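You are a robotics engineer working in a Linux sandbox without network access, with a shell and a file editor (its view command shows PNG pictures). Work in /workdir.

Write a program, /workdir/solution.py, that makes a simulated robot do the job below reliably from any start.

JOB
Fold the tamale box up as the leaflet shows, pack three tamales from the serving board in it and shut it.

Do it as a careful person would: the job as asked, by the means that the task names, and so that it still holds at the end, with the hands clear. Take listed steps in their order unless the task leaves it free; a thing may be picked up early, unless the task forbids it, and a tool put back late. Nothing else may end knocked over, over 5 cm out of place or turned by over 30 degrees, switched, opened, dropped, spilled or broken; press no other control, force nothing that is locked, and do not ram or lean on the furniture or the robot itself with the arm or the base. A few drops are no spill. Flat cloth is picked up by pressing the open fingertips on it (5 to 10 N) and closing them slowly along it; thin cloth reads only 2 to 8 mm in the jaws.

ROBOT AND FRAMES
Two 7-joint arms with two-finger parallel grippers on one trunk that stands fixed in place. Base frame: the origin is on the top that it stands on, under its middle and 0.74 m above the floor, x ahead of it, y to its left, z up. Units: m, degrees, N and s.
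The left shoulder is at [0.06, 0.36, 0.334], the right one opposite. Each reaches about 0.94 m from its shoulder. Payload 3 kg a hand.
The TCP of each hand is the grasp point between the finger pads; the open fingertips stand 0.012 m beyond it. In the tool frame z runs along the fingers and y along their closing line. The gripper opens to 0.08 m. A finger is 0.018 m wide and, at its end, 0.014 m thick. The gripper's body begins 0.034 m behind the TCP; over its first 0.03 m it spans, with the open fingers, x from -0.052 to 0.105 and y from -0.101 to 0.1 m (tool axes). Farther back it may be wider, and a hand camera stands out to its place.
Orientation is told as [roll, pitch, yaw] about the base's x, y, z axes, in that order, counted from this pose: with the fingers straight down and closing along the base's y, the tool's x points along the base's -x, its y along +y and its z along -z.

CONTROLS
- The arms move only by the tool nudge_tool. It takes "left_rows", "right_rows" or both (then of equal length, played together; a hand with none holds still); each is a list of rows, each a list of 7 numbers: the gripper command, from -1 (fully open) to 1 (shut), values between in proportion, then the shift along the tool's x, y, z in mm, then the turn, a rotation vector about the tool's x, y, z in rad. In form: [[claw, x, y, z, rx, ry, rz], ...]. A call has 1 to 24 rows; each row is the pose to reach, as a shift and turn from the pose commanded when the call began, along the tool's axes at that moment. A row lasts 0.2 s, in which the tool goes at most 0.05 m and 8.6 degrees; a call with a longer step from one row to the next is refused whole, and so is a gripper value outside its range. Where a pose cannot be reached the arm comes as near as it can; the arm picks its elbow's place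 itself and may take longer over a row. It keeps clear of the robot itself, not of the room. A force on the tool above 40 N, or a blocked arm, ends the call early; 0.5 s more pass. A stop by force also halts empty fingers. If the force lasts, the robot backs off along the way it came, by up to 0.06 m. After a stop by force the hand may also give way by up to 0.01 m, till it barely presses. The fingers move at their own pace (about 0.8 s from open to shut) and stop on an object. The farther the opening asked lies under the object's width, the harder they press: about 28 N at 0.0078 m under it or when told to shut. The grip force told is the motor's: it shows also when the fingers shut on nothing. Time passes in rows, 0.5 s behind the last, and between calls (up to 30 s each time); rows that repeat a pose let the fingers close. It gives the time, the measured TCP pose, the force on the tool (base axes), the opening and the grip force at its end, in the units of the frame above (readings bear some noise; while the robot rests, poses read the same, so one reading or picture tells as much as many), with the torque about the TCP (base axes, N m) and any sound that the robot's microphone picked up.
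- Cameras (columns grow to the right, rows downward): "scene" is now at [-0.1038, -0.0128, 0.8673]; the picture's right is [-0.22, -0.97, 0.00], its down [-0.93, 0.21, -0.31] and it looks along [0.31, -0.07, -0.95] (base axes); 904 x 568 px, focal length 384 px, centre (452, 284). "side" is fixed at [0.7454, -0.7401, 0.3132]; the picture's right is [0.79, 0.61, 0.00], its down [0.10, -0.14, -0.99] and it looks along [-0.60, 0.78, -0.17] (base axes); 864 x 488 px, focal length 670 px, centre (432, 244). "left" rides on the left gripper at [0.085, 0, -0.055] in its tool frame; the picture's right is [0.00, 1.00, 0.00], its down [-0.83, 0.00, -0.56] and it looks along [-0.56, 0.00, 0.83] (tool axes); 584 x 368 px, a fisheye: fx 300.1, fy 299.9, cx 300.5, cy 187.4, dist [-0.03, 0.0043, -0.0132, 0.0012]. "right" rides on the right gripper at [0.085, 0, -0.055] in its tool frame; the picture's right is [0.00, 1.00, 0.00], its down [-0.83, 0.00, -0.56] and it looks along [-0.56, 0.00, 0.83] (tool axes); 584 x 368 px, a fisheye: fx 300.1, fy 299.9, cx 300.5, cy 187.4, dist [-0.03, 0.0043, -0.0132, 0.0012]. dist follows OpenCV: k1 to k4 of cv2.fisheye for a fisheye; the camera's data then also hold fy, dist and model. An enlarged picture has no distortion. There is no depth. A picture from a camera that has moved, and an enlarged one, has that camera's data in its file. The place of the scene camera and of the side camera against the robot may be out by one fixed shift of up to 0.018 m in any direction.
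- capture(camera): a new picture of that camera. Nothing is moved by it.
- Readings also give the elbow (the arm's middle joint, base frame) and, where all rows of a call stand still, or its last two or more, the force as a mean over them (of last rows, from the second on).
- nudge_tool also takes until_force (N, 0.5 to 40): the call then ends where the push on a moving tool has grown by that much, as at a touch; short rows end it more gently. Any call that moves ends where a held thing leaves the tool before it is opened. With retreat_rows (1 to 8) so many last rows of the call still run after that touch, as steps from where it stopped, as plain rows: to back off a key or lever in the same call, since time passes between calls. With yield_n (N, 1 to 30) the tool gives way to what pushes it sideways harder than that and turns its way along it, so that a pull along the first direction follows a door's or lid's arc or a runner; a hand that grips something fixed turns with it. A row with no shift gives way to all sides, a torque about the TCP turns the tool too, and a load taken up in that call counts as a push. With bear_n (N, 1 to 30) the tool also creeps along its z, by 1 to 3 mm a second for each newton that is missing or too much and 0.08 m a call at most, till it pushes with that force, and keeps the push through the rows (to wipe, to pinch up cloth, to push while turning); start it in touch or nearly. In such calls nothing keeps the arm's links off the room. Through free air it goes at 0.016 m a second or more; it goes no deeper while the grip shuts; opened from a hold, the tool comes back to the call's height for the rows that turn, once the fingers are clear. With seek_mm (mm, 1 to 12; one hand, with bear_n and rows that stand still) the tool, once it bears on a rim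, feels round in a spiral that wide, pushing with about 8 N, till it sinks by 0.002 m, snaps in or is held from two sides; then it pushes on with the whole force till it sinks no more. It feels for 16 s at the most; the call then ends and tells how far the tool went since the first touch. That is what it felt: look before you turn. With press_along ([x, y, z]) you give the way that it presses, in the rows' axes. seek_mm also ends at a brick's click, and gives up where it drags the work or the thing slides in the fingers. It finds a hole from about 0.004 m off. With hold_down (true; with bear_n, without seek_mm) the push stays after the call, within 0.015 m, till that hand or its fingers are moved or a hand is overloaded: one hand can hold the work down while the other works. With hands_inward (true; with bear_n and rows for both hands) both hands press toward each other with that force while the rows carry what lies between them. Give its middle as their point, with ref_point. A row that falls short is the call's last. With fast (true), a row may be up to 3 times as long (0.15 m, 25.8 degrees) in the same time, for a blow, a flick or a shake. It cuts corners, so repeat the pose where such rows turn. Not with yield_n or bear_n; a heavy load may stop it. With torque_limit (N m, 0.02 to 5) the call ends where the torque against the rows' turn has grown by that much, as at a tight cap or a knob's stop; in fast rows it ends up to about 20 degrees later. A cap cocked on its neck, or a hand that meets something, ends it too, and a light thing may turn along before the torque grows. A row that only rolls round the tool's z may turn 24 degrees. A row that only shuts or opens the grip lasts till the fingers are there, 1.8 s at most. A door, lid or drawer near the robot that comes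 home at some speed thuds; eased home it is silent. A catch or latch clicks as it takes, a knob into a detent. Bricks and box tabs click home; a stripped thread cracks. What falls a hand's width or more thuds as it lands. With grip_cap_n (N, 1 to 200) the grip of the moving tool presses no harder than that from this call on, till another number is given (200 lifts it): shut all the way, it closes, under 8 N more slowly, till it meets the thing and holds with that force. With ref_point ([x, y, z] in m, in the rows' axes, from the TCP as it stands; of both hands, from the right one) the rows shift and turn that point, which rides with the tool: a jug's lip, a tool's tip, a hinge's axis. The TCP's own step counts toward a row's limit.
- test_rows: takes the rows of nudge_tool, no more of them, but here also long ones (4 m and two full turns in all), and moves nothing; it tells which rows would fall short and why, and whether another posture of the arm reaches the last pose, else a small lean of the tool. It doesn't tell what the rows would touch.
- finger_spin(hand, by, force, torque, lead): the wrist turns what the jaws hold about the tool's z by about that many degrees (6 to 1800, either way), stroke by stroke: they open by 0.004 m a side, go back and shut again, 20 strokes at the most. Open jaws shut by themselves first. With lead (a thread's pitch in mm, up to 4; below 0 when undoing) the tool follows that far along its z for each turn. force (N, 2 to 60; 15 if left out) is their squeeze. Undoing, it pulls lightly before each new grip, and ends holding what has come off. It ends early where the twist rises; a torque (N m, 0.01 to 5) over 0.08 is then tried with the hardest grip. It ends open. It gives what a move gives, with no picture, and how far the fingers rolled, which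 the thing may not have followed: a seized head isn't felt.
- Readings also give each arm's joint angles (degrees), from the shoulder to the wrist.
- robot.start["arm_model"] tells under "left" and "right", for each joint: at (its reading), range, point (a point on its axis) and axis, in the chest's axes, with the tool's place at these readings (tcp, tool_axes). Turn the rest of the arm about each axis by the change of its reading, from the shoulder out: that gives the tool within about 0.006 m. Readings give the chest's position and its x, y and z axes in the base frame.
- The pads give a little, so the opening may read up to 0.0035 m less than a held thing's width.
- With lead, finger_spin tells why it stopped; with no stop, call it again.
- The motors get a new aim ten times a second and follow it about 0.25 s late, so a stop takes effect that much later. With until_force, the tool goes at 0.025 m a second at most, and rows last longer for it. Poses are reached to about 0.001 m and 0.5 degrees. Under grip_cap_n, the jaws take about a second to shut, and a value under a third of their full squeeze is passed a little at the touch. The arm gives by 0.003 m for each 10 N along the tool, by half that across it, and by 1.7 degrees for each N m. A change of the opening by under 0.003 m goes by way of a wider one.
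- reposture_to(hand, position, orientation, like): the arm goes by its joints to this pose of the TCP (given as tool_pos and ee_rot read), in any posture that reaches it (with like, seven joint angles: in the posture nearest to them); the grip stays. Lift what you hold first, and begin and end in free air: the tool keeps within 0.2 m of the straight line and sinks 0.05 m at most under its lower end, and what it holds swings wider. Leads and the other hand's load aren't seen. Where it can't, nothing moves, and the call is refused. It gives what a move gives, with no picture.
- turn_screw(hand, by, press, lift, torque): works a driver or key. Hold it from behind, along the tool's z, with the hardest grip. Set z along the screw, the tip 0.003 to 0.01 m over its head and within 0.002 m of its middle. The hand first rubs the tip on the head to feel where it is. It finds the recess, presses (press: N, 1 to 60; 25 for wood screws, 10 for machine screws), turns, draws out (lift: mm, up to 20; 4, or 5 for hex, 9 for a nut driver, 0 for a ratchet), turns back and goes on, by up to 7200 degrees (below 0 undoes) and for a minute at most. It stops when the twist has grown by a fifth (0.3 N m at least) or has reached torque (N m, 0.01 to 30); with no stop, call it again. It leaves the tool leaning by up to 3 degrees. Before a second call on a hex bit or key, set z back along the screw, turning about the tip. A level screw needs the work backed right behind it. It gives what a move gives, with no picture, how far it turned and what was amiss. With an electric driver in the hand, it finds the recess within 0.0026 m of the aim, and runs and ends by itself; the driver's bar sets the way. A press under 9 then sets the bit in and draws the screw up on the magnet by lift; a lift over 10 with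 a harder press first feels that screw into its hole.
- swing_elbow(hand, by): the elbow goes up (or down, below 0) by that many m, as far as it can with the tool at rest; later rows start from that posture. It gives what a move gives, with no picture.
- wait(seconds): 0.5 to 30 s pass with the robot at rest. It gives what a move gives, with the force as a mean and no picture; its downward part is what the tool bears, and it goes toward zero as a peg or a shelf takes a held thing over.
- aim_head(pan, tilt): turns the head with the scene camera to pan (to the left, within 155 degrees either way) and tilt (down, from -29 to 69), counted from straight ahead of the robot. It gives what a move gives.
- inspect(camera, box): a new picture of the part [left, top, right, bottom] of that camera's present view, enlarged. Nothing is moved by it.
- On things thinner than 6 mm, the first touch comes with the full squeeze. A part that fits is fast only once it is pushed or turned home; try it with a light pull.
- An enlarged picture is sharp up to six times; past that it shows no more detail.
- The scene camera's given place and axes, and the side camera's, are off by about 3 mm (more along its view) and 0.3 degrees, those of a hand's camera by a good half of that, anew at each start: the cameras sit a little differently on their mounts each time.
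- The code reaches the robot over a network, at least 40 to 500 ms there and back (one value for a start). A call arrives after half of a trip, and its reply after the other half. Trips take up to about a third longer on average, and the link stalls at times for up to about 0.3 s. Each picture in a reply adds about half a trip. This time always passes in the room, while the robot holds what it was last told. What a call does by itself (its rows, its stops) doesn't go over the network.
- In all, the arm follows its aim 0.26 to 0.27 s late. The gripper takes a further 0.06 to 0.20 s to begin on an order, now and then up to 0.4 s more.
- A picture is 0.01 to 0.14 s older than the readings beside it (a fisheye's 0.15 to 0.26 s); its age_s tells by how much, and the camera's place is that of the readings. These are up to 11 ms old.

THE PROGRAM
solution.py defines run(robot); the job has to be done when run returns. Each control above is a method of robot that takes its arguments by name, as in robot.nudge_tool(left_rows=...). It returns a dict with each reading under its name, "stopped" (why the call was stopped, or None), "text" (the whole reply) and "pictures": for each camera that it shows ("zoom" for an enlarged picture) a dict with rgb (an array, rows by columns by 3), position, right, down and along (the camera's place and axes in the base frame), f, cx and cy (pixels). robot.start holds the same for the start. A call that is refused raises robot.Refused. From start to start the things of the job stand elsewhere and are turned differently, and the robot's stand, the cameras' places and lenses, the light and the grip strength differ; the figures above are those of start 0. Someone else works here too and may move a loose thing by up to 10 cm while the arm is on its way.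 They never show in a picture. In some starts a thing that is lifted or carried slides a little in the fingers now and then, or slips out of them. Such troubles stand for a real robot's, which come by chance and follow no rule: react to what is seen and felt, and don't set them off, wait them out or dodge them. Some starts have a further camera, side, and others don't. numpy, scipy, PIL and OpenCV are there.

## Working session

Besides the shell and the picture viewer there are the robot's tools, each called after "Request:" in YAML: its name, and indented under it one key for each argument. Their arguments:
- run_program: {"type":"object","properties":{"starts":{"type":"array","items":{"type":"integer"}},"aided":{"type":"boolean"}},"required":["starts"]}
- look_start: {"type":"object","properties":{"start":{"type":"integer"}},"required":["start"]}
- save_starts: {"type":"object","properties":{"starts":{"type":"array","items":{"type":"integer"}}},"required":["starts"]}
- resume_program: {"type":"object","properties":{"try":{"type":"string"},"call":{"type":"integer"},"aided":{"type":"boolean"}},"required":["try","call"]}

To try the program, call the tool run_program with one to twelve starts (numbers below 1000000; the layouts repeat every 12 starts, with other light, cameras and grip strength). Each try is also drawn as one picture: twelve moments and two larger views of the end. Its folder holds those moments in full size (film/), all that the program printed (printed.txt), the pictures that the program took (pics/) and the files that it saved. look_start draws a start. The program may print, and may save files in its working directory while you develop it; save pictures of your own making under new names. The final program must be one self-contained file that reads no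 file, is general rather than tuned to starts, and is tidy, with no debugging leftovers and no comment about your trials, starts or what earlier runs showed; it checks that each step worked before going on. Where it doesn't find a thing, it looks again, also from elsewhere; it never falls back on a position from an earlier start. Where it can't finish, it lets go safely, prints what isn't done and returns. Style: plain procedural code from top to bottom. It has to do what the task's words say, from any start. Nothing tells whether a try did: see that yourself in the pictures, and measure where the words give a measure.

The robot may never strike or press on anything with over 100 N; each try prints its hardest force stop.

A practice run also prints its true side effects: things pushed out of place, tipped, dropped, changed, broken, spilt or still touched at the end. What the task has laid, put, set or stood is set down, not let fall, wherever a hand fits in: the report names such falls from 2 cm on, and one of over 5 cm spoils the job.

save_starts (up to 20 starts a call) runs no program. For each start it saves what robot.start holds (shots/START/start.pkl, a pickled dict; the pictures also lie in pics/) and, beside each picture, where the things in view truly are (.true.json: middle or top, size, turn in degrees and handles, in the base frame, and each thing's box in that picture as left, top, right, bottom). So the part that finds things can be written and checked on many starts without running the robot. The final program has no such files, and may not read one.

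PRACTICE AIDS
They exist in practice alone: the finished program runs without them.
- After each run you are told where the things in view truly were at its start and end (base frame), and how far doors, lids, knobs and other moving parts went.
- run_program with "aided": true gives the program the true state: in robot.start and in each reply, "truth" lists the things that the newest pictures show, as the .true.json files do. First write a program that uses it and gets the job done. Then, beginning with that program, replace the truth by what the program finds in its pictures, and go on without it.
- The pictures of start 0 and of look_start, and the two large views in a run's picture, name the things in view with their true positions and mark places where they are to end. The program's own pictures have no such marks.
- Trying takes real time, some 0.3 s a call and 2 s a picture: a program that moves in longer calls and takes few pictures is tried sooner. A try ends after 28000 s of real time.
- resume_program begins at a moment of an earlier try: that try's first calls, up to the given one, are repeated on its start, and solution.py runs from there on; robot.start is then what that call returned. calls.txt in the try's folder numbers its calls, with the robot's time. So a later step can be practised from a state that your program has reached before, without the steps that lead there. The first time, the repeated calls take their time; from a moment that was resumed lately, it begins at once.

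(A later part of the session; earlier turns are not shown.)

```bash
cd /workdir/runs; cut -c1-250 082_start12/log.txt
```

```text
pre t=24 L=[139.2 -78.8 130.4] e=[-0.2 0.6 0.4] f=[-1.1 -0.2 -0.1] q4,5=152,0  | box=[153.0 98.0 -8.0]
aside t=30 L=[167.3 116.5 270.3] e=[-0.1 0.1 0.3] f=[-0.1 0.3 0.6] q4,5=151,-19  | box=[153.0 98.0 -8.0]
pre t=32 F=[20.0 -25.2 100.2] e=[-0.7 0.2 0.2] f=[0.6 -0.8 -0.6] q4,5=147,-20  | box=[153.0 98.0 -8.0]
LOCATE box=[153.0 98.0 -8.0]
press t=40 F=[20.5 -24.6 3.4] e=[-0.2 0.8 3.4] f=[-0.3 -0.2 8.8] q4,5=139,-59  | box=[153.0 98.0 -8.0]
slide t=43 F=[38.7 3.6 3.4] e=[0.1 0.1 3.4] f=[-1.3 -3.6 10.2] q4,5=134,-60  | box=[164.0 114.0 -3.0]
LOCATE box=[164.0 114.0 -3.0]
press t=52 F=[7.8 -43.5 3.3] e=[-0.5 0.2 3.3] f=[0.2 -3.7 12.6] q4,5=139,-60  | box=[164.0 114.0 -3.0]
slide t=55 F=[18.4 -38.2 3.2] e=[-1.4 0.9 3.2] f=[-2.8 -1.2 12.4] q4,5=138,-61  | box=[168.0 116.0 0.0]
LOCATE box=[168.0 115.0 0.0]
press t=64 F=[2.0 -44.9 3.2] e=[0.0 0.1 3.2] f=[-0.6 -1.9 9.6] q4,5=140,-59  | box=[168.0 116.0 0.0]
slide t=66 F=[7.1 -43.0 3.2] e=[-0.1 0.8 3.2] f=[-0.9 -1.2 9.4] q4,5=139,-61  | box=[169.0 116.0 2.0]
LOCATE box=[169.0 116.0 2.0]
press t=75 F=[-0.3 -46.1 3.0] e=[0.3 -0.1 3.0] f=[-0.4 -1.7 9.6] q4,5=140,-59  | box=[169.0 116.0 2.0]
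slide t=77 F=[1.4 -45.6 3.3] e=[-0.6 0.9 3.3] f=[-1.4 -0.1 9.2] q4,5=139,-60  | box=[169.0 116.0 3.0]
LOCATE box=[169.0 116.0 3.0]
press t=86 F=[-1.4 -46.1 3.3] e=[-0.0 -0.1 3.3] f=[-0.3 -2.3 9.3] q4,5=140,-59  | box=[169.0 116.0 3.0]
slide t=88 F=[-0.7 -45.7 3.3] e=[-1.0 0.9 3.3] f=[-1.4 -0.0 9.0] q4,5=139,-60  | box=[168.0 116.0 4.0]
LOCATE box=[168.0 116.0 4.0]
land t=107 L=[152.7 5.0 0.2] e=[0.2 -0.0 1.0] f=[0.0 0.8 4.1] q4,5=153,-81  | box=[168.0 116.0 4.0]
bear t=109 F=[-55.2 -4.2 3.2] e=[-0.2 0.8 7.6] f=[-0.1 -3.4 20.4] q4,5=135,-59  | box=[168.0 116.0 4.0]
push t=113 L=[146.9 5.6 1.2] e=[4.1 0.6 0.6] f=[9.7 1.1 -0.5] q4,5=153,-82  | box=[167.0 116.0 4.0]
push t=114 L=[145.9 5.6 0.9] e=[5.1 0.6 0.3] f=[12.9 1.8 0.1] q4,5=153,-83  | box=[166.0 116.0 4.0]
arc t=119 L=[118.3 5.1 45.1] e=[4.3 0.1 2.6] f=[8.5 2.2 9.8] q4,5=158,-47  | Fs=61 box=[164.0 116.0 4.0]
drop t=122 L=[150.7 5.4 5.9] e=[0.2 0.4 -0.1] f=[0.8 -0.3 -1.3] q4,5=154,-79  | Fs=28 box=[165.0 117.0 4.0]
up t=127 L=[97.3 4.9 31.7] e=[1.5 -0.1 0.3] f=[4.5 -0.6 0.8] q4,5=155,-42  | Fs=84 box=[165.0 117.0 4.0]
back t=130 L=[137.0 4.5 77.3] e=[0.0 -0.5 0.1] f=[0.5 -0.1 0.2] q4,5=162,-49  | Fs=42 box=[165.0 117.0 4.0]
aside t=132 L=[172.7 62.0 270.4] e=[-0.1 -0.2 0.4] f=[-0.4 -0.2 -0.8] q4,5=152,-20  | Fs=42 box=[165.0 117.0 4.0]
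aside t=140 F=[143.4 -356.5 190.3] e=[-0.1 0.3 0.3] f=[-0.3 0.7 0.7] q4,5=161,-29  | Fs=42 box=[167.0 116.0 5.0]
LOCATE Fs=42 box=[167.0 116.0 5.0]
pinch t=151 L=[83.8 -45.9 22.6] e=[-2.7 -0.9 5.1] f=[-6.0 2.7 25.2] q4,5=156,-72  | Fs=71 box=[154.0 114.0 4.0]
lean t=153 L=[79.0 -44.6 17.2] e=[-0.5 0.4 1.3] f=[-1.7 1.3 5.5] q4,5=157,-103  | Fs=114 box=[166.0 115.0 5.0]
carry t=157 L=[78.8 -44.9 16.9] e=[-0.7 0.1 1.0] f=[-1.0 -0.2 4.4] q4,5=154,-105  | Fs=114 box=[226.0 133.0 11.0]
release t=160 L=[59.6 -45.0 78.0] e=[0.4 -0.0 0.1] f=[0.2 -0.0 -0.3] q4,5=161,-84  | Fs=64 box=[211.0 133.0 9.0]
aside t=164 L=[116.8 34.0 269.9] e=[0.3 0.6 -0.1] f=[0.5 0.0 -0.4] q4,5=151,-19  | Fs=64 box=[211.0 133.0 9.0]
LOCATE Fs=64 box=[211.0 133.0 9.0]
come t=173 F=[-153.7 -14.7 29.6] e=[-0.7 0.3 -0.4] f=[-0.1 0.0 0.7] q4,5=140,-35  | Fs=64 box=[211.0 133.0 9.0]
land t=185 F=[-153.4 -15.2 2.5] e=[-0.2 -0.2 1.4] f=[-0.2 -1.3 3.4] q4,5=138,-38  | Fs=63 box=[211.0 133.0 9.0]
bear t=187 L=[58.0 -10.3 3.0] e=[0.0 -0.3 6.7] f=[1.3 4.2 20.7] q4,5=158,-96  | Fs=63 box=[211.0 133.0 9.0]
push t=191 F=[-148.2 -15.5 2.7] e=[-4.6 -0.5 0.4] f=[-10.6 -0.8 2.0] q4,5=138,-37  | Fs=63 box=[211.0 132.0 9.0]
push t=192 F=[-147.6 -15.5 2.7] e=[-5.6 -0.5 0.4] f=[-13.1 -0.5 2.6] q4,5=138,-37  | Fs=63 box=[212.0 132.0 9.0]
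arc t=197 F=[-117.3 -14.1 43.3] e=[-2.5 0.9 1.9] f=[-7.2 -0.8 7.6] q4,5=140,-41  | Ns=65 Fs=63 box=[213.0 132.0 9.0]
drop t=200 F=[-151.8 -15.3 7.3] e=[-0.6 -0.3 -0.2] f=[0.2 -0.2 0.9] q4,5=139,-36  | Ns=30 Fs=63 box=[213.0 132.0 9.0]
up t=206 F=[-81.2 -14.5 29.8] e=[-1.2 0.5 0.8] f=[-4.1 0.2 1.1] q4,5=138,-50  | Ns=117 Fs=63 box=[213.0 132.0 9.0]
over t=210 F=[-57.8 -14.9 24.0] e=[-3.2 0.1 3.5] f=[-10.8 -5.7 11.9] q4,5=136,-50  | Nbe=-36 Nfe=-36 Ns=149 Fs=63 box=[213.0 132.0 9.0]
back t=214 F=[-122.0 -15.3 77.5] e=[-0.1 -0.3 -0.2] f=[0.1 -0.2 -0.1] q4,5=142,-25  | Nbe=-16 Nfe=-16 Ns=80 Fs=63 box=[213.0 132.0 9.0]
aside t=220 F=[65.4 -378.1 190.0] e=[-0.1 -0.2 -0.0] f=[-0.2 0.4 0.4] q4,5=161,-30  | Nbe=-16 Nfe=-16 Ns=80 Fs=63 box=[212.0 132.0 9.0]
LOCATE Nbe=-16 Nfe=-16 Ns=80 Fs=63 box=[211.0 132.0 9.0]
pinch t=241 L=[82.7 47.5 23.1] e=[0.0 -0.5 -0.1] f=[0.3 -0.1 0.3] q4,5=163,-107  | Nbe=-16 Ns=79 Fs=98 box=[210.0 132.0 9.0]
carry t=244 L=[85.6 48.0 23.9] e=[-0.9 -0.0 0.4] f=[0.0 -0.2 -0.1] q4,5=159,-74  | Nbe=-16 Ns=79 Fs=90 box=[199.0 89.0 -3.0]
ear60 t=254 F=[23.8 -93.7 23.4] e=[-0.1 -0.4 -0.3] f=[0.8 -1.2 -0.3] q4,5=151,-111  | Nfe=-16 Ns=79 Ffe=65 Fs=89 box=[196.0 96.0 -8.0]
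earmax t=257 F=[21.2 -56.4 29.3] e=[-0.1 0.2 -0.4] f=[0.1 -0.9 0.2] q4,5=147,-106  | Nfe=-16 Ns=79 Ffe=130 Fs=89 box=[198.0 90.0 -4.0]
earoff t=260 F=[41.1 -110.3 82.1] e=[-0.4 -0.3 0.1] f=[-0.6 0.1 0.0] q4,5=157,-96  | Nfe=-16 Ns=79 Ffe=67 Fs=89 box=[199.0 89.0 -3.0]
carry t=264 L=[83.2 47.8 23.6] e=[-0.3 -0.2 0.3] f=[0.0 0.2 0.8] q4,5=164,-105  | Nfe=-16 Ns=79 Ffe=67 Fs=93 box=[225.0 149.0 16.0]
ear60 t=272 F=[-23.8 -91.4 34.2] e=[-0.3 -0.8 0.1] f=[-1.2 0.0 0.2] q4,5=142,-90  | front=-2 Nfe=77 Ns=82 Ffe=67 Fs=93 box=[226.0 149.0 17.0] tilt=1
earmax t=275 F=[-20.6 -54.3 39.7] e=[0.3 -0.4 -0.4] f=[-0.1 -0.8 -0.4] q4,5=138,-83  | front=-2 Nfe=120 Ns=79 Ffe=67 Fs=93 box=[225.0 150.0 16.0] tilt=1
earoff t=278 F=[-41.1 -107.6 92.2] e=[-0.1 -0.5 -0.2] f=[0.0 0.8 -0.5] q4,5=153,-64  | front=-2 Nfe=61 Ns=78 Ffe=67 Fs=93 box=[225.0 150.0 16.0] tilt=1
carry t=282 L=[86.5 47.8 23.2] e=[0.0 -0.2 -0.3] f=[-0.3 -0.2 0.2] q4,5=164,-79  | Nfe=61 Ns=78 Ffe=67 Fs=89 box=[227.0 133.0 16.0]
bear t=284 L=[86.3 47.6 19.2] e=[-0.2 -0.4 0.6] f=[-0.1 0.4 5.5] q4,5=163,-82  | Nfe=61 Ns=78 Ffe=67 Fs=89 box=[226.0 133.0 16.0]
bear t=286 L=[86.2 47.5 16.0] e=[-0.3 -0.5 0.6] f=[-0.6 -0.2 5.8] q4,5=163,-84  | Nfe=61 Ns=78 Ffe=67 Fs=89 box=[226.0 133.0 16.0]
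bear t=287 L=[85.9 47.6 13.8] e=[-0.6 -0.4 1.5] f=[-0.7 0.3 6.5] q4,5=162,-85  | Nfe=61 Ns=78 Ffe=67 Fs=90 box=[226.0 133.0 16.0]
land t=295 F=[-15.0 -210.0 0.2] e=[-0.0 0.0 0.9] f=[0.1 -0.5 4.0] q4,5=153,-68  | Nfe=61 Ffe=67 Fs=90 box=[226.0 133.0 16.0]
push t=300 F=[-15.3 -196.3 0.2] e=[-0.3 -1.0 -0.4] f=[-1.3 -4.4 0.8] q4,5=152,-66  | Nfe=61 Ffe=67 Fs=90 box=[226.0 133.0 16.0]
arc t=304 F=[-15.8 -182.5 44.5] e=[-0.8 -1.0 -0.7] f=[-1.2 -3.5 -0.4] q4,5=156,-46  | front=10 inner=14 Nfe=61 Ns=78 Ffe=67 Fs=88 top=16 box=[226.0 134.0 16.0]
B t=307 F=[-15.0 -144.3 56.0] e=[-0.0 -0.3 1.0] f=[-0.6 -2.1 2.2] q4,5=152,-43  | inner=13 Nfe=61 Ns=78 Ffe=67 Fs=90 top=73 box=[226.0 134.0 16.0]
drop t=312 F=[-14.8 -151.4 13.7] e=[0.2 -0.4 -0.3] f=[1.2 0.5 0.9] q4,5=149,-57  | Nfe=61 Ns=78 Ffe=67 Fs=90 top=35 box=[226.0 133.0 16.0]
pinch t=315 F=[-14.2 -127.1 39.1] e=[0.8 -0.1 0.1] f=[0.3 -0.1 0.2] q4,5=149,-49  | front=8 inner=10 Nfe=61 Ns=78 Ffe=67 Fs=89 top=71 box=[226.0 133.0 16.0]
0.0028
lift t=318 F=[-14.9 -112.2 76.1] e=[0.1 -0.3 0.7] f=[2.5 1.0 -4.5] q4,5=150,-35  | back=2 front=42 inner=3 Nfe=68 Ns=72 Ffe=86 Fs=90 top=42 box=[225.0 132.0 16.0] tilt=3
lift t=321 F=[-15.2 -75.9 91.3] e=[-0.2 -0.4 0.8] f=[2.0 -2.8 -3.1] q4,5=145,-33  | back=2 front=82 inner=-7 Nfe=86 Ns=71 Ffe=89 Fs=90 top=14 box=[225.0 133.0 15.0] tilt=2
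round t=326 F=[-14.7 -173.5 50.7] e=[0.3 0.5 0.7] f=[-0.5 -0.1 0.0] q4,5=156,-42  | front=36 Nfe=63 Ns=72 Ffe=85 Fs=89 top=36 box=[226.0 133.0 16.0]
r-100,52 t=330 F=[-14.8 -115.0 52.2] e=[0.2 -1.1 1.6] f=[-2.2 -5.5 8.3] q4,5=151,-44  | front=54 inner=2 Nfe=73 Ns=69 Ffe=87 Fs=90 top=53 box=[226.0 133.0 16.0]
r-74,62 t=333 F=[-29.1 -94.3 58.6] e=[0.7 -0.7 0.7] f=[2.4 -2.0 1.9] q4,5=152,-52  | front=79 inner=2 Nfe=85 Ns=68 Ffe=89 Fs=89 top=45 box=[222.0 136.0 14.0]
r-54,68 t=335 F=[-43.4 -81.8 61.7] e=[0.7 -0.8 0.9] f=[1.9 -2.8 2.0] q4,5=151,-68  | front=90 inner=2 Nfe=103 Ns=70 Ffe=90 Fs=89 top=44 box=[222.0 136.0 14.0]
r-36,66 t=337 F=[-44.5 -66.8 58.3] e=[-0.5 -1.8 0.0] f=[-0.2 -6.7 3.6] q4,5=151,-56  | front=91 inner=6 Nfe=110 Ns=78 Ffe=90 Fs=89 top=63 box=[221.0 139.0 12.0]
r-24,58 t=339 F=[-44.5 -58.5 51.1] e=[-0.6 -0.7 2.1] f=[0.5 -3.6 5.6] q4,5=150,-56  | front=90 inner=8 Nfe=103 Ns=89 Ffe=90 Fs=89 top=85 box=[221.0 139.0 12.0]
r-22,44 t=340 F=[-44.1 -55.6 39.2] e=[-0.0 1.1 2.5] f=[0.5 -0.1 6.8] q4,5=150,-44  | front=90 inner=21 Nfe=90 Ns=90 Ffe=90 Fs=90 top=97 box=[222.0 138.0 13.0]
r-26,32 t=342 F=[-44.9 -57.6 29.3] e=[-0.5 1.1 1.9] f=[0.8 1.7 3.9] q4,5=148,-43  | front=90 inner=33 Nbe=-11 Nfe=90 Ns=90 Ffe=90 Fs=90 top=98 box=[227.0 133.0 16.0]
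r-32,22 t=344 F=[-45.6 -62.2 20.5] e=[-0.8 -0.8 0.6] f=[-0.1 0.8 2.8] q4,5=147,-42  | front=90 inner=60 Nbe=-11 Nfe=90 Ns=90 Ffe=90 Fs=90 top=97 box=[227.0 134.0 16.0]
r-42,21.5 t=346 F=[-44.8 -66.0 21.5] e=[0.2 0.5 -0.0] f=[1.2 2.3 0.4] q4,5=146,-39  | front=89 inner=63 Nbe=-11 Nfe=90 Ns=90 Ffe=90 Fs=90 top=96 box=[227.0 131.0 17.0]
 t=349 F=[-45.2 -70.7 23.9] e=[0.0 0.0 0.0] f=[-0.1 0.3 0.2] q4,5=147,-39 in row 6 (right hand): the held thing left the tool; the commanded pose is now the | front=90 inner=101 Nfe=90 Ns=89 Ffe=90 Fs=89 top=78 box=[226.0 133.0 16.0]
shut t=350 F=[-45.4 -70.5 23.7] e=[-0.2 0.2 -0.2] f=[0.5 0.7 0.6] q4,5=147,-39  | front=90 inner=101 Nfe=90 Ns=89 Ffe=90 Fs=89 top=79 box=[226.0 133.0 16.0]
OPENING 9.4
light t=352 F=[-45.4 -70.5 23.7] e=[-0.2 0.2 -0.2] f=[0.1 0.5 0.4] q4,5=147,-39  | front=90 inner=101 Nfe=90 Ns=89 Ffe=90 Fs=89 top=79 box=[226.0 133.0 16.0]
OPENING 0.0091 22.4
down t=354 F=[-45.3 -70.5 23.2] e=[0.0 0.0 0.0] f=[-0.1 0.3 2.7] q4,5=147,-40 touch | front=90 inner=100 Nfe=90 Ns=89 Ffe=90 Fs=89 top=81 box=[226.0 133.0 16.0]
CLICKS 2
open t=356 F=[-44.6 -67.0 21.8] e=[0.4 -1.0 -0.2] f=[-0.7 0.5 0.1] q4,5=146,-39  | front=90 inner=99 Nbe=-11 Nfe=90 Ns=89 Ffe=90 Fs=89 top=80 box=[226.0 133.0 16.0]
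aside t=364 F=[3.7 -377.8 189.9] e=[-0.3 -0.0 -0.1] f=[0.3 -0.8 -0.2] q4,5=161,-30  | box=[226.0 133.0 16.0]
carry t=369 L=[87.0 47.9 23.0] e=[0.5 -0.1 -0.5] f=[0.1 -0.2 -0.7] q4,5=149,-67  | box=[191.0 -19.0 5.0] tilt=1
release t=372 L=[97.0 48.5 86.2] e=[0.5 0.5 -0.3] f=[0.9 1.2 0.9] q4,5=154,-46  | box=[191.0 -19.0 5.0]
aside t=375 L=[163.1 196.2 269.7] e=[0.4 -0.3 -0.3] f=[0.3 -0.4 0.3] q4,5=151,-19  | box=[191.0 -19.0 5.0]
LOCATE box=[191.0 -19.0 5.0]
pinch t=387 F=[86.2 -45.1 25.5] e=[-0.3 -0.1 0.0] f=[-0.1 -0.1 0.2] q4,5=151,-86  | Nbe=-11 box=[190.0 -19.0 5.0]
carry t=390 F=[86.1 -45.4 25.1] e=[-0.4 -0.4 -0.4] f=[-0.3 0.1 -0.4] q4,5=154,-76  | back=-2 Nbe=-11 box=[191.0 -19.0 5.0] tilt=1
carry t=394 F=[86.5 -45.5 25.4] e=[0.0 -0.5 -0.1] f=[2.5 -2.1 -0.3] q4,5=150,-72  | Nbe=-11 box=[283.0 -143.0 32.0] tilt=2
ear60 t=403 L=[23.2 92.1 25.0] e=[-0.5 0.1 0.6] f=[-0.4 0.4 1.3] q4,5=142,-86  | back=-2 Nbe=-11 Fbe=77 box=[284.0 -143.0 32.0] tilt=2
earmax t=407 L=[47.6 36.2 30.4] e=[0.1 -0.0 0.0] f=[-1.0 0.5 0.2] q4,5=134,-83  | Nbe=-11 Fbe=172 box=[284.0 -144.0 32.0] tilt=2
earoff t=410 L=[26.1 96.9 87.4] e=[-0.5 0.6 -0.6] f=[0.3 0.4 0.5] q4,5=146,-73  | Nbe=-11 Fbe=90 box=[284.0 -144.0 32.0] tilt=2
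carry t=413 F=[86.5 -45.1 25.6] e=[0.0 -0.1 0.1] f=[-0.1 -0.1 -0.7] q4,5=147,-72  | Nbe=-11 Fbe=90 box=[295.0 -118.0 28.0] tilt=2
ear60 t=422 L=[-23.7 91.9 35.3] e=[-0.0 -0.1 -0.3] f=[-0.4 1.2 0.1] q4,5=146,-82  | Nbe=76 Fbe=90 box=[295.0 -119.0 28.0] tilt=2
earmax t=426 L=[-46.6 35.8 41.0] e=[0.8 -0.4 -0.6] f=[2.0 0.0 -0.2] q4,5=136,-79  | Nbe=172 Fbe=90 box=[295.0 -119.0 28.0] tilt=1
earoff t=430 L=[-26.7 96.6 99.0] e=[-0.1 0.3 -0.2] f=[-0.1 1.1 0.0] q4,5=150,-68  | Nbe=91 Fbe=90 box=[295.0 -118.0 28.0] tilt=1
aside t=433 L=[179.9 252.8 225.2] e=[0.0 -0.4 0.2] f=[0.1 -0.7 -0.1] q4,5=151,-19  | Nbe=91 Fbe=90 box=[295.0 -118.0 28.0] tilt=1
carry t=438 F=[86.7 -45.4 25.1] e=[0.2 -0.4 -0.4] f=[-0.3 -0.3 -0.4] q4,5=159,-78  | Nbe=91 Fbe=90 box=[176.0 -23.0 -3.0] tilt=2
carry t=440 F=[86.7 -45.1 25.4] e=[0.2 -0.1 -0.1] f=[-0.0 -0.5 1.2] q4,5=155,-90  | Nbe=91 Fbe=90 box=[175.0 -23.0 -3.0]
release t=444 F=[96.3 -45.4 86.6] e=[-0.2 -0.4 0.1] f=[0.0 -0.3 -1.4] q4,5=159,-72  | Nbe=91 Fbe=90 box=[175.0 -22.0 -3.0]
LOCATE Nbe=91 Fbe=90 box=[175.0 -22.0 -3.0]
land t=465 F=[-144.8 205.8 0.6] e=[0.2 -0.2 1.0] f=[0.3 -0.6 2.3] q4,5=117,-60  | Nbe=91 Fbe=90 box=[175.0 -23.0 -3.0]
bear t=467 L=[60.1 207.4 6.2] e=[0.1 -0.6 7.3] f=[-4.5 5.6 30.1] q4,5=159,-55  | Nbe=91 Fbe=90 box=[175.0 -23.0 -3.0]
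bear t=469 L=[60.1 207.4 6.3] e=[0.1 -0.6 5.0] f=[-3.6 3.9 22.6] q4,5=159,-55  | Nbe=91 Fbe=90 box=[175.0 -23.0 -3.0]
push t=472 F=[-140.1 205.6 0.8] e=[-2.5 -0.4 -0.1] f=[-4.0 0.6 -0.2] q4,5=118,-59  | Nbe=91 Fbe=90 box=[176.0 -23.0 -3.0]
push t=474 F=[-139.6 205.5 0.8] e=[-3.3 -0.5 -0.1] f=[-5.8 0.1 -0.6] q4,5=118,-59  | Nbe=91 Fbe=90 box=[176.0 -23.0 -3.0]
arc t=478 F=[-114.2 205.8 37.3] e=[-1.6 -0.2 -0.9] f=[-2.6 -1.2 -2.1] q4,5=117,-62  | Nbe=91 Nwg=62 Fbe=90 Fwg=2 box=[177.0 -23.0 -3.0] tilt=1
drop t=482 F=[-143.3 206.1 6.6] e=[-0.3 0.1 0.4] f=[0.2 -0.3 -0.2] q4,5=118,-59  | Nbe=91 Nwg=28 Fbe=90 Fwg=2 box=[177.0 -23.0 -3.0]
up t=486 F=[-82.8 206.0 31.2] e=[-1.1 -0.0 0.1] f=[-3.7 0.0 -1.2] q4,5=115,-67  | Nbe=91 Nwg=106 Fbe=90 Fwg=2 box=[177.0 -23.0 -3.0] tilt=1
over t=491 F=[-43.7 206.5 15.4] e=[-1.3 0.5 1.6] f=[-4.3 0.0 2.5] q4,5=115,-69  | Nbe=91 Nwg=166 Fbe=90 Fwg=2 box=[177.0 -23.0 -3.0]
flat t=493 F=[-43.1 206.5 12.2] e=[-0.8 0.5 2.4] f=[-2.3 -0.7 5.4] q4,5=114,-70  | Nbe=91 Nwg=172 Fbe=90 Fwg=2 box=[177.0 -23.0 -3.0]
back t=498 F=[-117.9 207.2 71.9] e=[-0.1 1.2 -0.3] f=[0.1 -0.5 0.2] q4,5=119,-56  | Nbe=91 Nwg=94 Fbe=90 Fwg=2 box=[177.0 -23.0 -3.0]
aside t=502 L=[148.9 220.1 270.4] e=[0.1 0.1 0.4] f=[0.4 1.3 0.7] q4,5=151,-19  | Nbe=91 Nwg=94 Fbe=90 box=[176.0 -22.0 -3.0]
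LOCATE Nbe=91 Nwg=94 Fbe=90 box=[176.0 -22.0 -3.0]
land t=517 L=[139.1 202.3 2.0] e=[-0.7 0.3 1.1] f=[-0.3 0.7 3.1] q4,5=155,-69  | Nbe=91 Nwg=94 Fbe=90 box=[176.0 -23.0 -3.0]
bear t=519 F=[-50.2 199.9 5.3] e=[-0.2 -0.1 6.2] f=[1.4 -2.8 15.6] q4,5=125,-94  | Nbe=91 Nwg=94 Fbe=90 box=[176.0 -23.0 -3.0]
bear t=521 F=[-50.2 200.0 5.1] e=[-0.2 0.0 8.5] f=[2.3 -4.8 23.8] q4,5=125,-94  | Nbe=91 Nwg=94 Fbe=90 box=[176.0 -23.0 -3.0]
push t=525 L=[133.9 202.5 3.0] e=[3.7 0.5 0.8] f=[7.8 1.6 -0.7] q4,5=156,-70  | Nbe=91 Nwg=94 Fbe=90 Fwg=2 box=[175.0 -22.0 -3.0]
push t=526 L=[132.3 202.7 3.0] e=[4.9 0.7 0.7] f=[11.8 1.3 -0.3] q4,5=156,-68  | Nbe=91 Nwg=94 Fbe=90 Fwg=3 box=[173.0 -22.0 -3.0]
push t=528 L=[132.0 202.7 2.9] e=[5.7 0.7 0.5] f=[12.1 1.0 0.1] q4,5=156,-66  | Nbe=91 Nwg=94 Fbe=90 Fwg=2 box=[173.0 -22.0 -3.0]
push t=529 L=[131.0 202.5 3.4] e=[5.5 0.5 1.0] f=[13.5 1.3 0.3] q4,5=156,-65  | Nbe=91 Nwg=94 Fbe=90 Fwg=3 box=[172.0 -22.0 -3.0]
arc t=534 L=[107.8 202.2 39.6] e=[3.0 0.2 2.3] f=[6.6 1.0 6.6] q4,5=159,-37  | Nbe=91 Nwg=94 Fbe=90 Fwg=64 box=[171.0 -22.0 -3.0]
drop t=537 L=[138.1 201.7 7.3] e=[0.3 -0.3 -0.2] f=[0.8 0.1 -0.3] q4,5=157,-67  | Nbe=91 Nwg=94 Fbe=90 Fwg=30 box=[171.0 -22.0 -3.0]
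up t=542 L=[77.9 201.8 28.9] e=[1.5 -0.2 0.7] f=[4.0 -0.1 -1.9] q4,5=157,-34  | Nbe=91 Nwg=94 Fbe=90 Fwg=111 box=[171.0 -22.0 -3.0]
over t=546 L=[52.3 201.9 12.6] e=[2.3 -0.1 1.9] f=[5.1 0.4 3.2] q4,5=159,-38  | Nbe=91 Nwg=94 Fbe=90 Fwg=166 box=[171.0 -22.0 -3.0]
flat t=548 L=[51.5 201.8 10.2] e=[1.6 -0.2 3.5] f=[2.6 3.5 11.6] q4,5=159,-38  | Nbe=91 Nwg=94 Fbe=90 Fwg=172 box=[171.0 -22.0 -3.0]
back t=552 L=[112.4 201.9 71.8] e=[0.1 -0.1 0.2] f=[0.2 0.2 -0.1] q4,5=162,-32  | Nbe=91 Nwg=94 Fbe=90 Fwg=95 box=[171.0 -22.0 -3.0]
aside t=557 L=[151.2 219.8 269.9] e=[0.1 -0.2 -0.1] f=[0.9 -0.1 -0.5] q4,5=151,-19  | Nbe=91 Nwg=94 Fbe=90 Fwg=95 box=[174.0 -23.0 -3.0]
LOCATE Nbe=91 Fbe=90 Fwg=95 box=[174.0 -23.0 -3.0]
pinch t=570 F=[86.2 -45.1 25.2] e=[-0.3 -0.1 -0.3] f=[-0.2 0.1 0.2] q4,5=156,-98  | Nbe=91 Fbe=90 box=[174.0 -23.0 -3.0]
carry t=573 F=[86.6 -45.4 25.4] e=[0.1 -0.4 -0.1] f=[-0.1 -0.1 -0.1] q4,5=160,-85  | back=-2 Nbe=91 Fbe=90 box=[174.0 -24.0 -3.0] tilt=1
carry t=578 F=[87.0 -44.8 24.8] e=[0.5 0.2 -0.7] f=[-0.2 -0.1 -1.0] q4,5=152,-71  | back=-2 Nbe=90 Fbe=90 Fwg=94 box=[291.0 -140.0 20.0] tilt=1
carry t=582 F=[86.2 -45.4 25.9] e=[-0.3 -0.4 0.4] f=[0.0 -0.1 -0.7] q4,5=152,-63  | back=-2 Nbe=90 Fbe=90 Fwg=94 box=[340.0 -301.0 20.0] tilt=1
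carry t=586 F=[86.5 -44.5 25.3] e=[0.0 0.5 -0.2] f=[-0.0 -0.0 -0.7] q4,5=140,-38  | back=-2 Nbe=90 Fbe=90 Fwg=94 box=[340.0 -310.0 19.0] tilt=42
flapgrip t=595 L=[-45.4 285.4 -6.1] e=[-0.4 0.5 -0.2] f=[0.0 0.0 0.0] q4,5=149,-112  | Nwg=94 Fbe=90 Fwg=94 box=[340.0 -310.0 19.0] tilt=42
flap60 t=600 L=[-46.9 276.3 19.1] e=[-1.9 1.3 0.3] f=[-1.2 3.1 1.8] q4,5=145,-64 F=[86.7 -45.5 25.5] e=[0.2 -0.5 0.0] f=[1.3 -2.8 -2.7] q4,5=149,-51  | Nwg=94 lid=5 lidflap=48 Fbe=90 Fwg=94 box=[341.0 -296.0 20.0] tilt=19
   STOP flap120 in row 6 (left hand): the held thing left the tool; the commanded pose is now the measured o 13
   STOP flap120 in row 4 (left hand): the held thing left the tool; the commanded pose is now the measured o 12
flap120 t=606 L=[-45.0 255.4 17.8] e=[0.0 0.4 -1.1] f=[-0.8 2.8 -0.0] q4,5=124,-48 F=[86.2 -45.0 25.1] e=[-0.3 0.0 -0.4] f=[0.9 -2.8 -0.5] q4,5=153,-63  | Nwg=94 lid=4 lidflap=114 Fbe=90 Fwg=94 box=[341.0 -286.0 20.0] tilt=6
flapback t=611 L=[-44.5 275.3 18.6] e=[0.5 0.3 -0.2] f=[0.0 0.4 -0.2] q4,5=154,-136  | Nwg=94 lidflap=61 Fbe=90 Fwg=94 box=[340.0 -286.0 20.0] tilt=6
round t=620 L=[-54.7 299.8 9.8] e=[0.3 0.2 -0.0] f=[-0.2 -0.2 0.3] q4,5=147,-90 F=[85.9 -44.3 25.2] e=[-0.6 0.7 -0.3] f=[0.0 -0.0 -0.6] q4,5=141,-38  | Nwg=94 lidflap=59 Fbe=90 Fwg=94 box=[340.0 -309.0 19.0] tilt=41
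under t=622 L=[-54.6 245.3 11.7] e=[0.4 -0.4 -0.2] f=[-0.1 -0.2 -0.3] q4,5=140,-97  | Nwg=94 lidflap=60 Fbe=90 Fwg=94 box=[340.0 -309.0 19.0] tilt=41
back90 t=626 L=[-59.7 36.7 193.3] e=[0.1 0.4 -0.5] f=[-0.0 0.6 0.2] q4,5=120,-88 F=[86.2 -44.8 25.6] e=[-0.3 0.2 0.1] f=[0.3 -0.3 -0.8] q4,5=150,-63  | back=86 Nwg=94 lid=10 lidflap=59 Fbe=90 Fwg=94 box=[350.0 -272.0 20.0] tilt=2
let t=630 L=[-58.4 192.2 127.6] e=[0.0 0.3 -0.5] f=[-0.4 0.1 -0.2] q4,5=148,-132  | back=37 Nwg=94 lidflap=59 Fbe=90 Fwg=94 box=[350.0 -271.0 20.0] tilt=2
off t=633 L=[68.6 305.3 189.5] e=[0.1 0.3 -0.5] f=[0.3 -1.0 0.8] q4,5=150,-43  | back=33 Nbe=90 lidflap=59 Fbe=90 Fwg=94 box=[350.0 -271.0 20.0] tilt=2
aside t=636 L=[143.2 437.0 200.0] e=[-0.1 -0.4 0.0] f=[-0.3 0.0 -0.1] q4,5=151,-17  | back=33 Nbe=90 Fbe=90 Fwg=94 box=[350.0 -271.0 20.0] tilt=2
carry t=642 F=[85.7 -44.3 26.8] e=[-0.8 0.7 1.3] f=[-0.0 -0.2 -0.3] q4,5=156,-73  | back=33 Nbe=90 lidflap=59 Fbe=90 Fwg=94 box=[244.0 -43.0 -2.0] tilt=2
carry t=645 F=[85.8 -45.3 26.7] e=[-0.7 -0.3 1.2] f=[0.2 0.3 0.4] q4,5=151,-88  | back=33 Nbe=90 lidflap=59 Fbe=90 box=[244.0 -44.0 -2.0] tilt=1
release t=648 F=[95.6 -44.3 87.4] e=[-0.9 0.7 0.9] f=[-0.1 -0.7 -0.2] q4,5=155,-69  | back=32 Nbe=90 lidflap=59 Fbe=90 Fwg=94 box=[245.0 -43.0 -2.0]
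LOCATE back=32 Nbe=90 Nwg=94 lidflap=59 Fbe=90 Fwg=94 box=[245.0 -43.0 -2.0]
take t=667 L=[-4.1 -152.3 18.4] e=[-0.4 -0.1 0.4] f=[0.2 0.1 0.4] q4,5=122,-26  | back=32 Nbe=90 Fbe=90 box=[245.0 -43.0 -2.0]
0.0335
lifted t=670 L=[-4.0 -151.9 130.0] e=[-0.3 0.3 -0.0] f=[0.0 -0.1 -0.5] q4,5=125,-16  | back=32 Nbe=90 Nwg=94 Fbe=90 box=[245.0 -43.0 -2.0]
0.0335
laid t=675 L=[37.3 2.8 10.2] e=[0.3 -0.2 0.7] f=[-0.0 -0.1 0.3] q4,5=145,-20  | back=32 Nbe=90 Fbe=90 Fwg=94 box=[245.0 -44.0 -2.0]
up t=679 L=[36.5 3.9 129.9] e=[-0.5 0.9 -0.1] f=[0.7 0.4 0.2] q4,5=149,3  | back=32 Nbe=90 Fbe=90 Fwg=94 box=[245.0 -44.0 -2.0]
take t=688 L=[-85.8 -154.6 18.2] e=[-0.2 0.5 0.2] f=[0.1 0.0 0.1] q4,5=125,-32  | back=32 Nbe=90 Fbe=90 box=[245.0 -44.0 -2.0]
0.0335
lifted t=691 L=[-86.0 -154.6 130.4] e=[-0.4 0.5 0.4] f=[-0.1 0.1 -0.4] q4,5=129,-19  | back=32 Nbe=90 Fbe=90 box=[245.0 -44.0 -2.0]
0.0335
laid t=696 L=[-37.1 2.8 9.6] e=[-0.1 -0.2 0.1] f=[0.0 0.1 0.7] q4,5=150,-28  | back=32 Nbe=90 Fbe=90 box=[245.0 -44.0 -2.0]
up t=700 L=[-36.5 3.2 129.9] e=[0.5 0.2 -0.1] f=[0.3 0.2 0.0] q4,5=155,11  | back=32 Nbe=90 Nwg=94 Fbe=90 box=[245.0 -44.0 -2.0]
spread t=708 L=[-0.4 3.2 8.6] e=[-0.4 0.2 -0.4] f=[0.1 0.0 -0.0] q4,5=143,-39  | back=32 Nbe=90 Fbe=90 box=[245.0 -44.0 -2.0]
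take t=718 L=[-167.2 -158.5 17.3] e=[0.4 -0.6 -0.7] f=[0.0 0.1 0.2] q4,5=126,-36  | back=32 Nbe=90 box=[245.0 -44.0 -2.0]
0.0335
lifted t=721 L=[-167.4 -158.2 129.6] e=[0.2 -0.3 -0.4] f=[-0.0 0.1 -0.3] q4,5=131,-21  | back=32 Nbe=90 Fbe=90 box=[245.0 -44.0 -2.0]
0.0335
laid t=728 L=[-0.5 3.6 10.0] e=[-0.5 0.6 0.5] f=[0.2 0.0 0.2] q4,5=148,-25  | back=32 Nbe=90 Fbe=90 box=[245.0 -44.0 -2.0]
up t=731 L=[-1.2 2.8 129.8] e=[-1.2 -0.2 -0.2] f=[0.0 -0.9 0.7] q4,5=153,6  | back=32 Nbe=90 Fbe=90 box=[245.0 -44.0 -2.0]
[('[52.9 2.8 13.0]', -2.0), ('[-0.1 4.0 13.0]', -2.0), ('[-54.1 2.1 13.0]', -1.0)]
aside t=736 L=[81.7 236.0 270.4] e=[-0.1 0.0 0.4] f=[-0.1 0.6 0.8] q4,5=151,-19  | back=32 Nbe=90 Nwg=94 lidflap=59 Fbe=90 Fwg=94 box=[245.0 -44.0 -2.0]
LOCATE back=32 Nbe=90 Nwg=94 lidflap=59 Fbe=90 Fwg=94 box=[245.0 -44.0 -2.0]
block t=747 F=[89.5 -82.8 12.5] e=[-0.8 1.0 0.3] f=[-0.1 0.1 0.3] q4,5=154,-56  | back=32 lidflap=59 Fbe=90 box=[245.0 -44.0 -2.0]
behind t=751 L=[14.9 253.2 88.0] e=[-0.1 0.4 0.0] f=[1.1 -0.5 -0.1] q4,5=170,-21  | Nwg=94 lidflap=59 Fbe=90 Fwg=94 box=[245.0 -44.0 -2.0]
back90 t=758 L=[14.2 63.2 175.4] e=[-0.8 -0.2 -0.1] f=[0.3 0.1 -1.2] q4,5=163,-10  | back=90 Nwg=94 lid=10 lidflap=59 Fwg=94 box=[244.0 -44.0 -1.0]
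lid48 t=763 L=[15.0 8.0 120.8] e=[0.0 0.3 0.2] f=[0.5 1.1 0.5] q4,5=155,37  | back=90 Nwg=94 lid=48 lidflap=59 Fbe=90 Fwg=94 box=[246.0 -44.0 -2.0]
unblock t=766 F=[89.9 -124.5 87.8] e=[-0.5 0.3 0.4] f=[-0.1 -0.4 -0.4] q4,5=165,-44  | back=90 Nwg=94 lid=48 lidflap=59 Fbe=90 Fwg=94 box=[246.0 -44.0 -2.0]
lid62 t=768 L=[14.9 8.1 91.9] e=[-0.1 0.5 -0.3] f=[0.9 0.3 0.8] q4,5=155,34  | back=90 Nwg=94 lid=62 lidflap=59 Fbe=90 Fwg=94 box=[246.0 -44.0 -2.0]
astride t=772 L=[15.2 47.7 65.5] e=[0.2 0.8 0.1] f=[-0.2 1.4 0.9] q4,5=163,24  | back=90 Nbe=90 Nwg=94 lid=56 lidflap=59 Fbe=90 Fwg=94 box=[248.0 -54.0 -5.0]
ready t=774 F=[90.4 -92.3 97.8] e=[0.1 -1.8 -0.1] f=[1.8 -4.2 -2.1] q4,5=163,-41  | back=90 Nbe=90 Nwg=94 lid=52 lidflap=71 Fbe=90 Fwg=94 box=[248.0 -55.0 -5.0]
tuck75 t=777 L=[15.3 48.5 68.1] e=[0.3 1.6 2.7] f=[-1.2 6.5 8.2] q4,5=163,23 F=[90.5 -78.2 84.4] e=[0.1 -0.5 -1.2] f=[1.9 -3.4 -2.9] q4,5=161,-42  | back=90 Nbe=90 Nwg=94 lid=52 lidflap=97 Fbe=90 Fwg=94 box=[247.0 -55.0 -5.0]
tuck90 t=778 L=[15.0 48.6 68.7] e=[0.0 1.7 3.3] f=[-1.6 6.5 9.4] q4,5=163,23 F=[90.5 -71.0 82.7] e=[0.2 -1.2 -0.6] f=[1.7 -3.4 -3.7] q4,5=160,-42  | back=90 Nbe=90 Nwg=94 lid=51 lidflap=108 Fbe=90 Fwg=94 box=[247.0 -56.0 -5.0]
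tuck106 t=780 L=[15.1 48.3 68.5] e=[0.1 1.4 3.1] f=[-1.2 5.9 9.0] q4,5=163,23 F=[90.2 -62.9 81.4] e=[-0.2 -0.7 -1.0] f=[0.0 -2.8 -3.8] q4,5=160,-41  | back=90 Nbe=90 Nwg=94 lid=51 lidflap=120 Fbe=90 Fwg=94 box=[247.0 -56.0 -5.0]
lid67 t=782 L=[15.2 46.0 63.9] e=[0.2 0.3 0.9] f=[0.1 1.7 3.0] q4,5=161,28 F=[90.1 -65.6 72.4] e=[-0.2 -0.2 0.3] f=[-0.3 -1.9 -0.2] q4,5=159,-42  | back=89 Nbe=90 lid=62 lidflap=124 Fbe=90 Fwg=94 box=[247.0 -56.0 -5.0]
lid72 t=784 L=[15.3 44.3 61.6] e=[0.3 -0.4 1.1] f=[0.0 1.6 2.5] q4,5=160,31 F=[90.3 -68.3 60.6] e=[-0.0 -0.4 -0.0] f=[-0.2 -2.0 -0.0] q4,5=159,-44  | back=86 Nbe=89 lid=73 lidflap=120 Fbe=89 Fwg=94 box=[248.0 -57.0 -4.0]
lid76 t=786 L=[15.0 44.2 59.2] e=[-0.0 0.2 0.8] f=[-0.7 1.6 2.2] q4,5=158,34 F=[90.4 -69.4 51.3] e=[0.1 -0.2 0.0] f=[0.0 -1.4 0.8] q4,5=158,-45  | back=86 Nbe=89 lid=77 lidflap=117 Fbe=89 Fwg=94 box=[248.0 -55.0 -3.0]
away t=789 F=[90.7 -113.0 112.2] e=[0.4 -1.0 -0.1] f=[0.1 0.2 -0.1] q4,5=164,-40  | back=86 Nbe=89 Nwg=94 lid=77 lidflap=93 Fbe=89 Fwg=94 box=[248.0 -59.0 -4.0]
lid91 t=792 L=[15.1 42.3 51.5] e=[0.1 -0.6 1.1] f=[-0.2 -0.0 2.4] q4,5=154,24  | back=88 Nbe=90 Nwg=94 lid=92 lidflap=88 Fbe=90 Fwg=94 box=[248.0 -57.0 -3.0]
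aside t=800 L=[81.9 236.8 270.2] e=[0.1 -0.2 0.2] f=[0.6 -0.1 1.4] q4,5=151,-19  | back=88 lid=92 lidflap=88 Fbe=89 Fwg=94 MOVED serving board [-1.0 -4.0 0.0] box=[248.0 -58.0 -4.0]
LOCATE back=88 lid=92 lidflap=88 Fbe=89 Fwg=94 box=[248.0 -58.0 -4.0]
```

```bash
cd /workdir/runs; for s in 13 14 15 16 17 18 20 21 22 23 31; do echo == $s $(grep -E '^LOCATE|^pre t' 082_start$s/log.txt | head -9 | grep -v Fs | grep -o 'box=.*' | uniq | tr -d '\n'); done; echo; cut -c1-200 082_start15/log.txt | tail -9; echo; cut -c1-220 082_start22/log.txt | tail -7
```

```text
== 13 box=[120.0 138.0 -3.0]box=[163.0 121.0 8.0]box=[190.0 -20.0 5.0]
== 14 box=[138.0 144.0 9.0]box=[158.0 128.0 10.0]box=[162.0 119.0 10.0]box=[191.0 -20.0 5.0]
== 15 box=[214.0 113.0 4.0]
== 16 box=[163.0 103.0 9.0]box=[165.0 112.0 9.0]box=[190.0 -20.0 5.0]box=[176.0 -22.0 -3.0]
== 17 box=[189.0 141.0 -4.0]box=[179.0 124.0 1.0]box=[174.0 119.0 3.0]box=[173.0 116.0 4.0]box=[171.0 117.0 5.0]box=[170.0 116.0 6.0]
== 18 box=[209.0 141.0 -6.0]box=[182.0 120.0 1.0]box=[176.0 117.0 2.0]box=[174.0 116.0 3.0]box=[172.0 117.0 4.0]box=[171.0 116.0 5.0]
== 20 box=[192.0 109.0 -8.0]box=[180.0 113.0 -2.0]box=[175.0 114.0 1.0]box=[171.0 116.0 3.0]box=[170.0 116.0 4.0]box=[170.0 116.0 5.0]
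== 21 box=[168.0 154.0 26.0]box=[156.0 126.0 18.0]box=[157.0 118.0 15.0]box=[160.0 116.0 13.0]
== 22 box=[199.0 117.0 9.0]box=[170.0 114.0 8.0]
== 23 box=[165.0 160.0 21.0]box=[158.0 124.0 14.0]box=[162.0 117.0 12.0]
== 31 box=[139.0 133.0 6.0]box=[164.0 119.0 9.0]box=[190.0 -20.0 5.0]box=[176.0 -21.0 -3.0]

aside t=29 L=[126.2 68.4 270.2] e=[0.1 -0.0 0.2] f=[0.3 1.0 -1.0] q4,5=151,-19  | box=[214.0 113.0 4.0]
pre t=32 F=[-48.9 -38.2 100.4] e=[-2.1 1.6 0.4] f=[0.4 1.1 1.1] q4,5=147,-23  | box=[214.0 113.0 4.0]
LOCATE box=[214.0 113.0 4.0]
press t=40 F=[-45.9 -39.9 3.3] e=[1.0 -0.1 3.3] f=[-1.0 -3.1 9.4] q4,5=139,-61  | box=[214.0 113.0 4.0]
   SHORT slide [('left ', "row 12 (row 12: the arm would meet the robot's body; short by 0.006 m and 1.0 degrees)")]
slide t=43 F=[-90.4 -39.1 3.1] e=[0.0 0.0 0.0] f=[2.7 -1.8 9.9] q4,5=141,-64  | box=[178.0 112.0 5.0]
    L q [-102, 40, 132, 151, -19, 72, 29] elbow [79, 530, 609]
    F q [30, 34, 39, 141, -64, 23, 104] elbow [230, -197, 561]
ABORTED

up t=82 L=[96.5 4.0 31.0] e=[0.6 -1.0 -0.5] f=[4.4 -0.6 0.5] q4,5=156,-42  | Fs=85 box=[166.0 115.0 8.0]
back t=85 L=[136.8 5.1 77.6] e=[-0.2 0.1 0.4] f=[0.0 0.2 0.1] q4,5=163,-49  | Fs=42 box=[166.0 115.0 8.0]
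aside t=87 L=[175.5 52.4 270.7] e=[0.2 0.1 0.7] f=[-0.2 -0.2 0.0] q4,5=152,-19  | Fs=42 box=[166.0 115.0 8.0]
 t=88 F=[-56.9 -4.5 3.1] e=[0.0 0.0 0.0] f=[-1.0 -7.5 15.0] q4,5=136,-60 in row 3 (right hand): the force on the tool passed its limit at 40 N (the reading | Fs=42 box=[167.0 115.0 8.0]
    L q [-103, 41, 133, 151, -19, 72, 29] elbow [81, 531, 609]
    F q [34, 37, 40, 136, -60, 26, 103] elbow [230, -181, 547]
ABORTED
```

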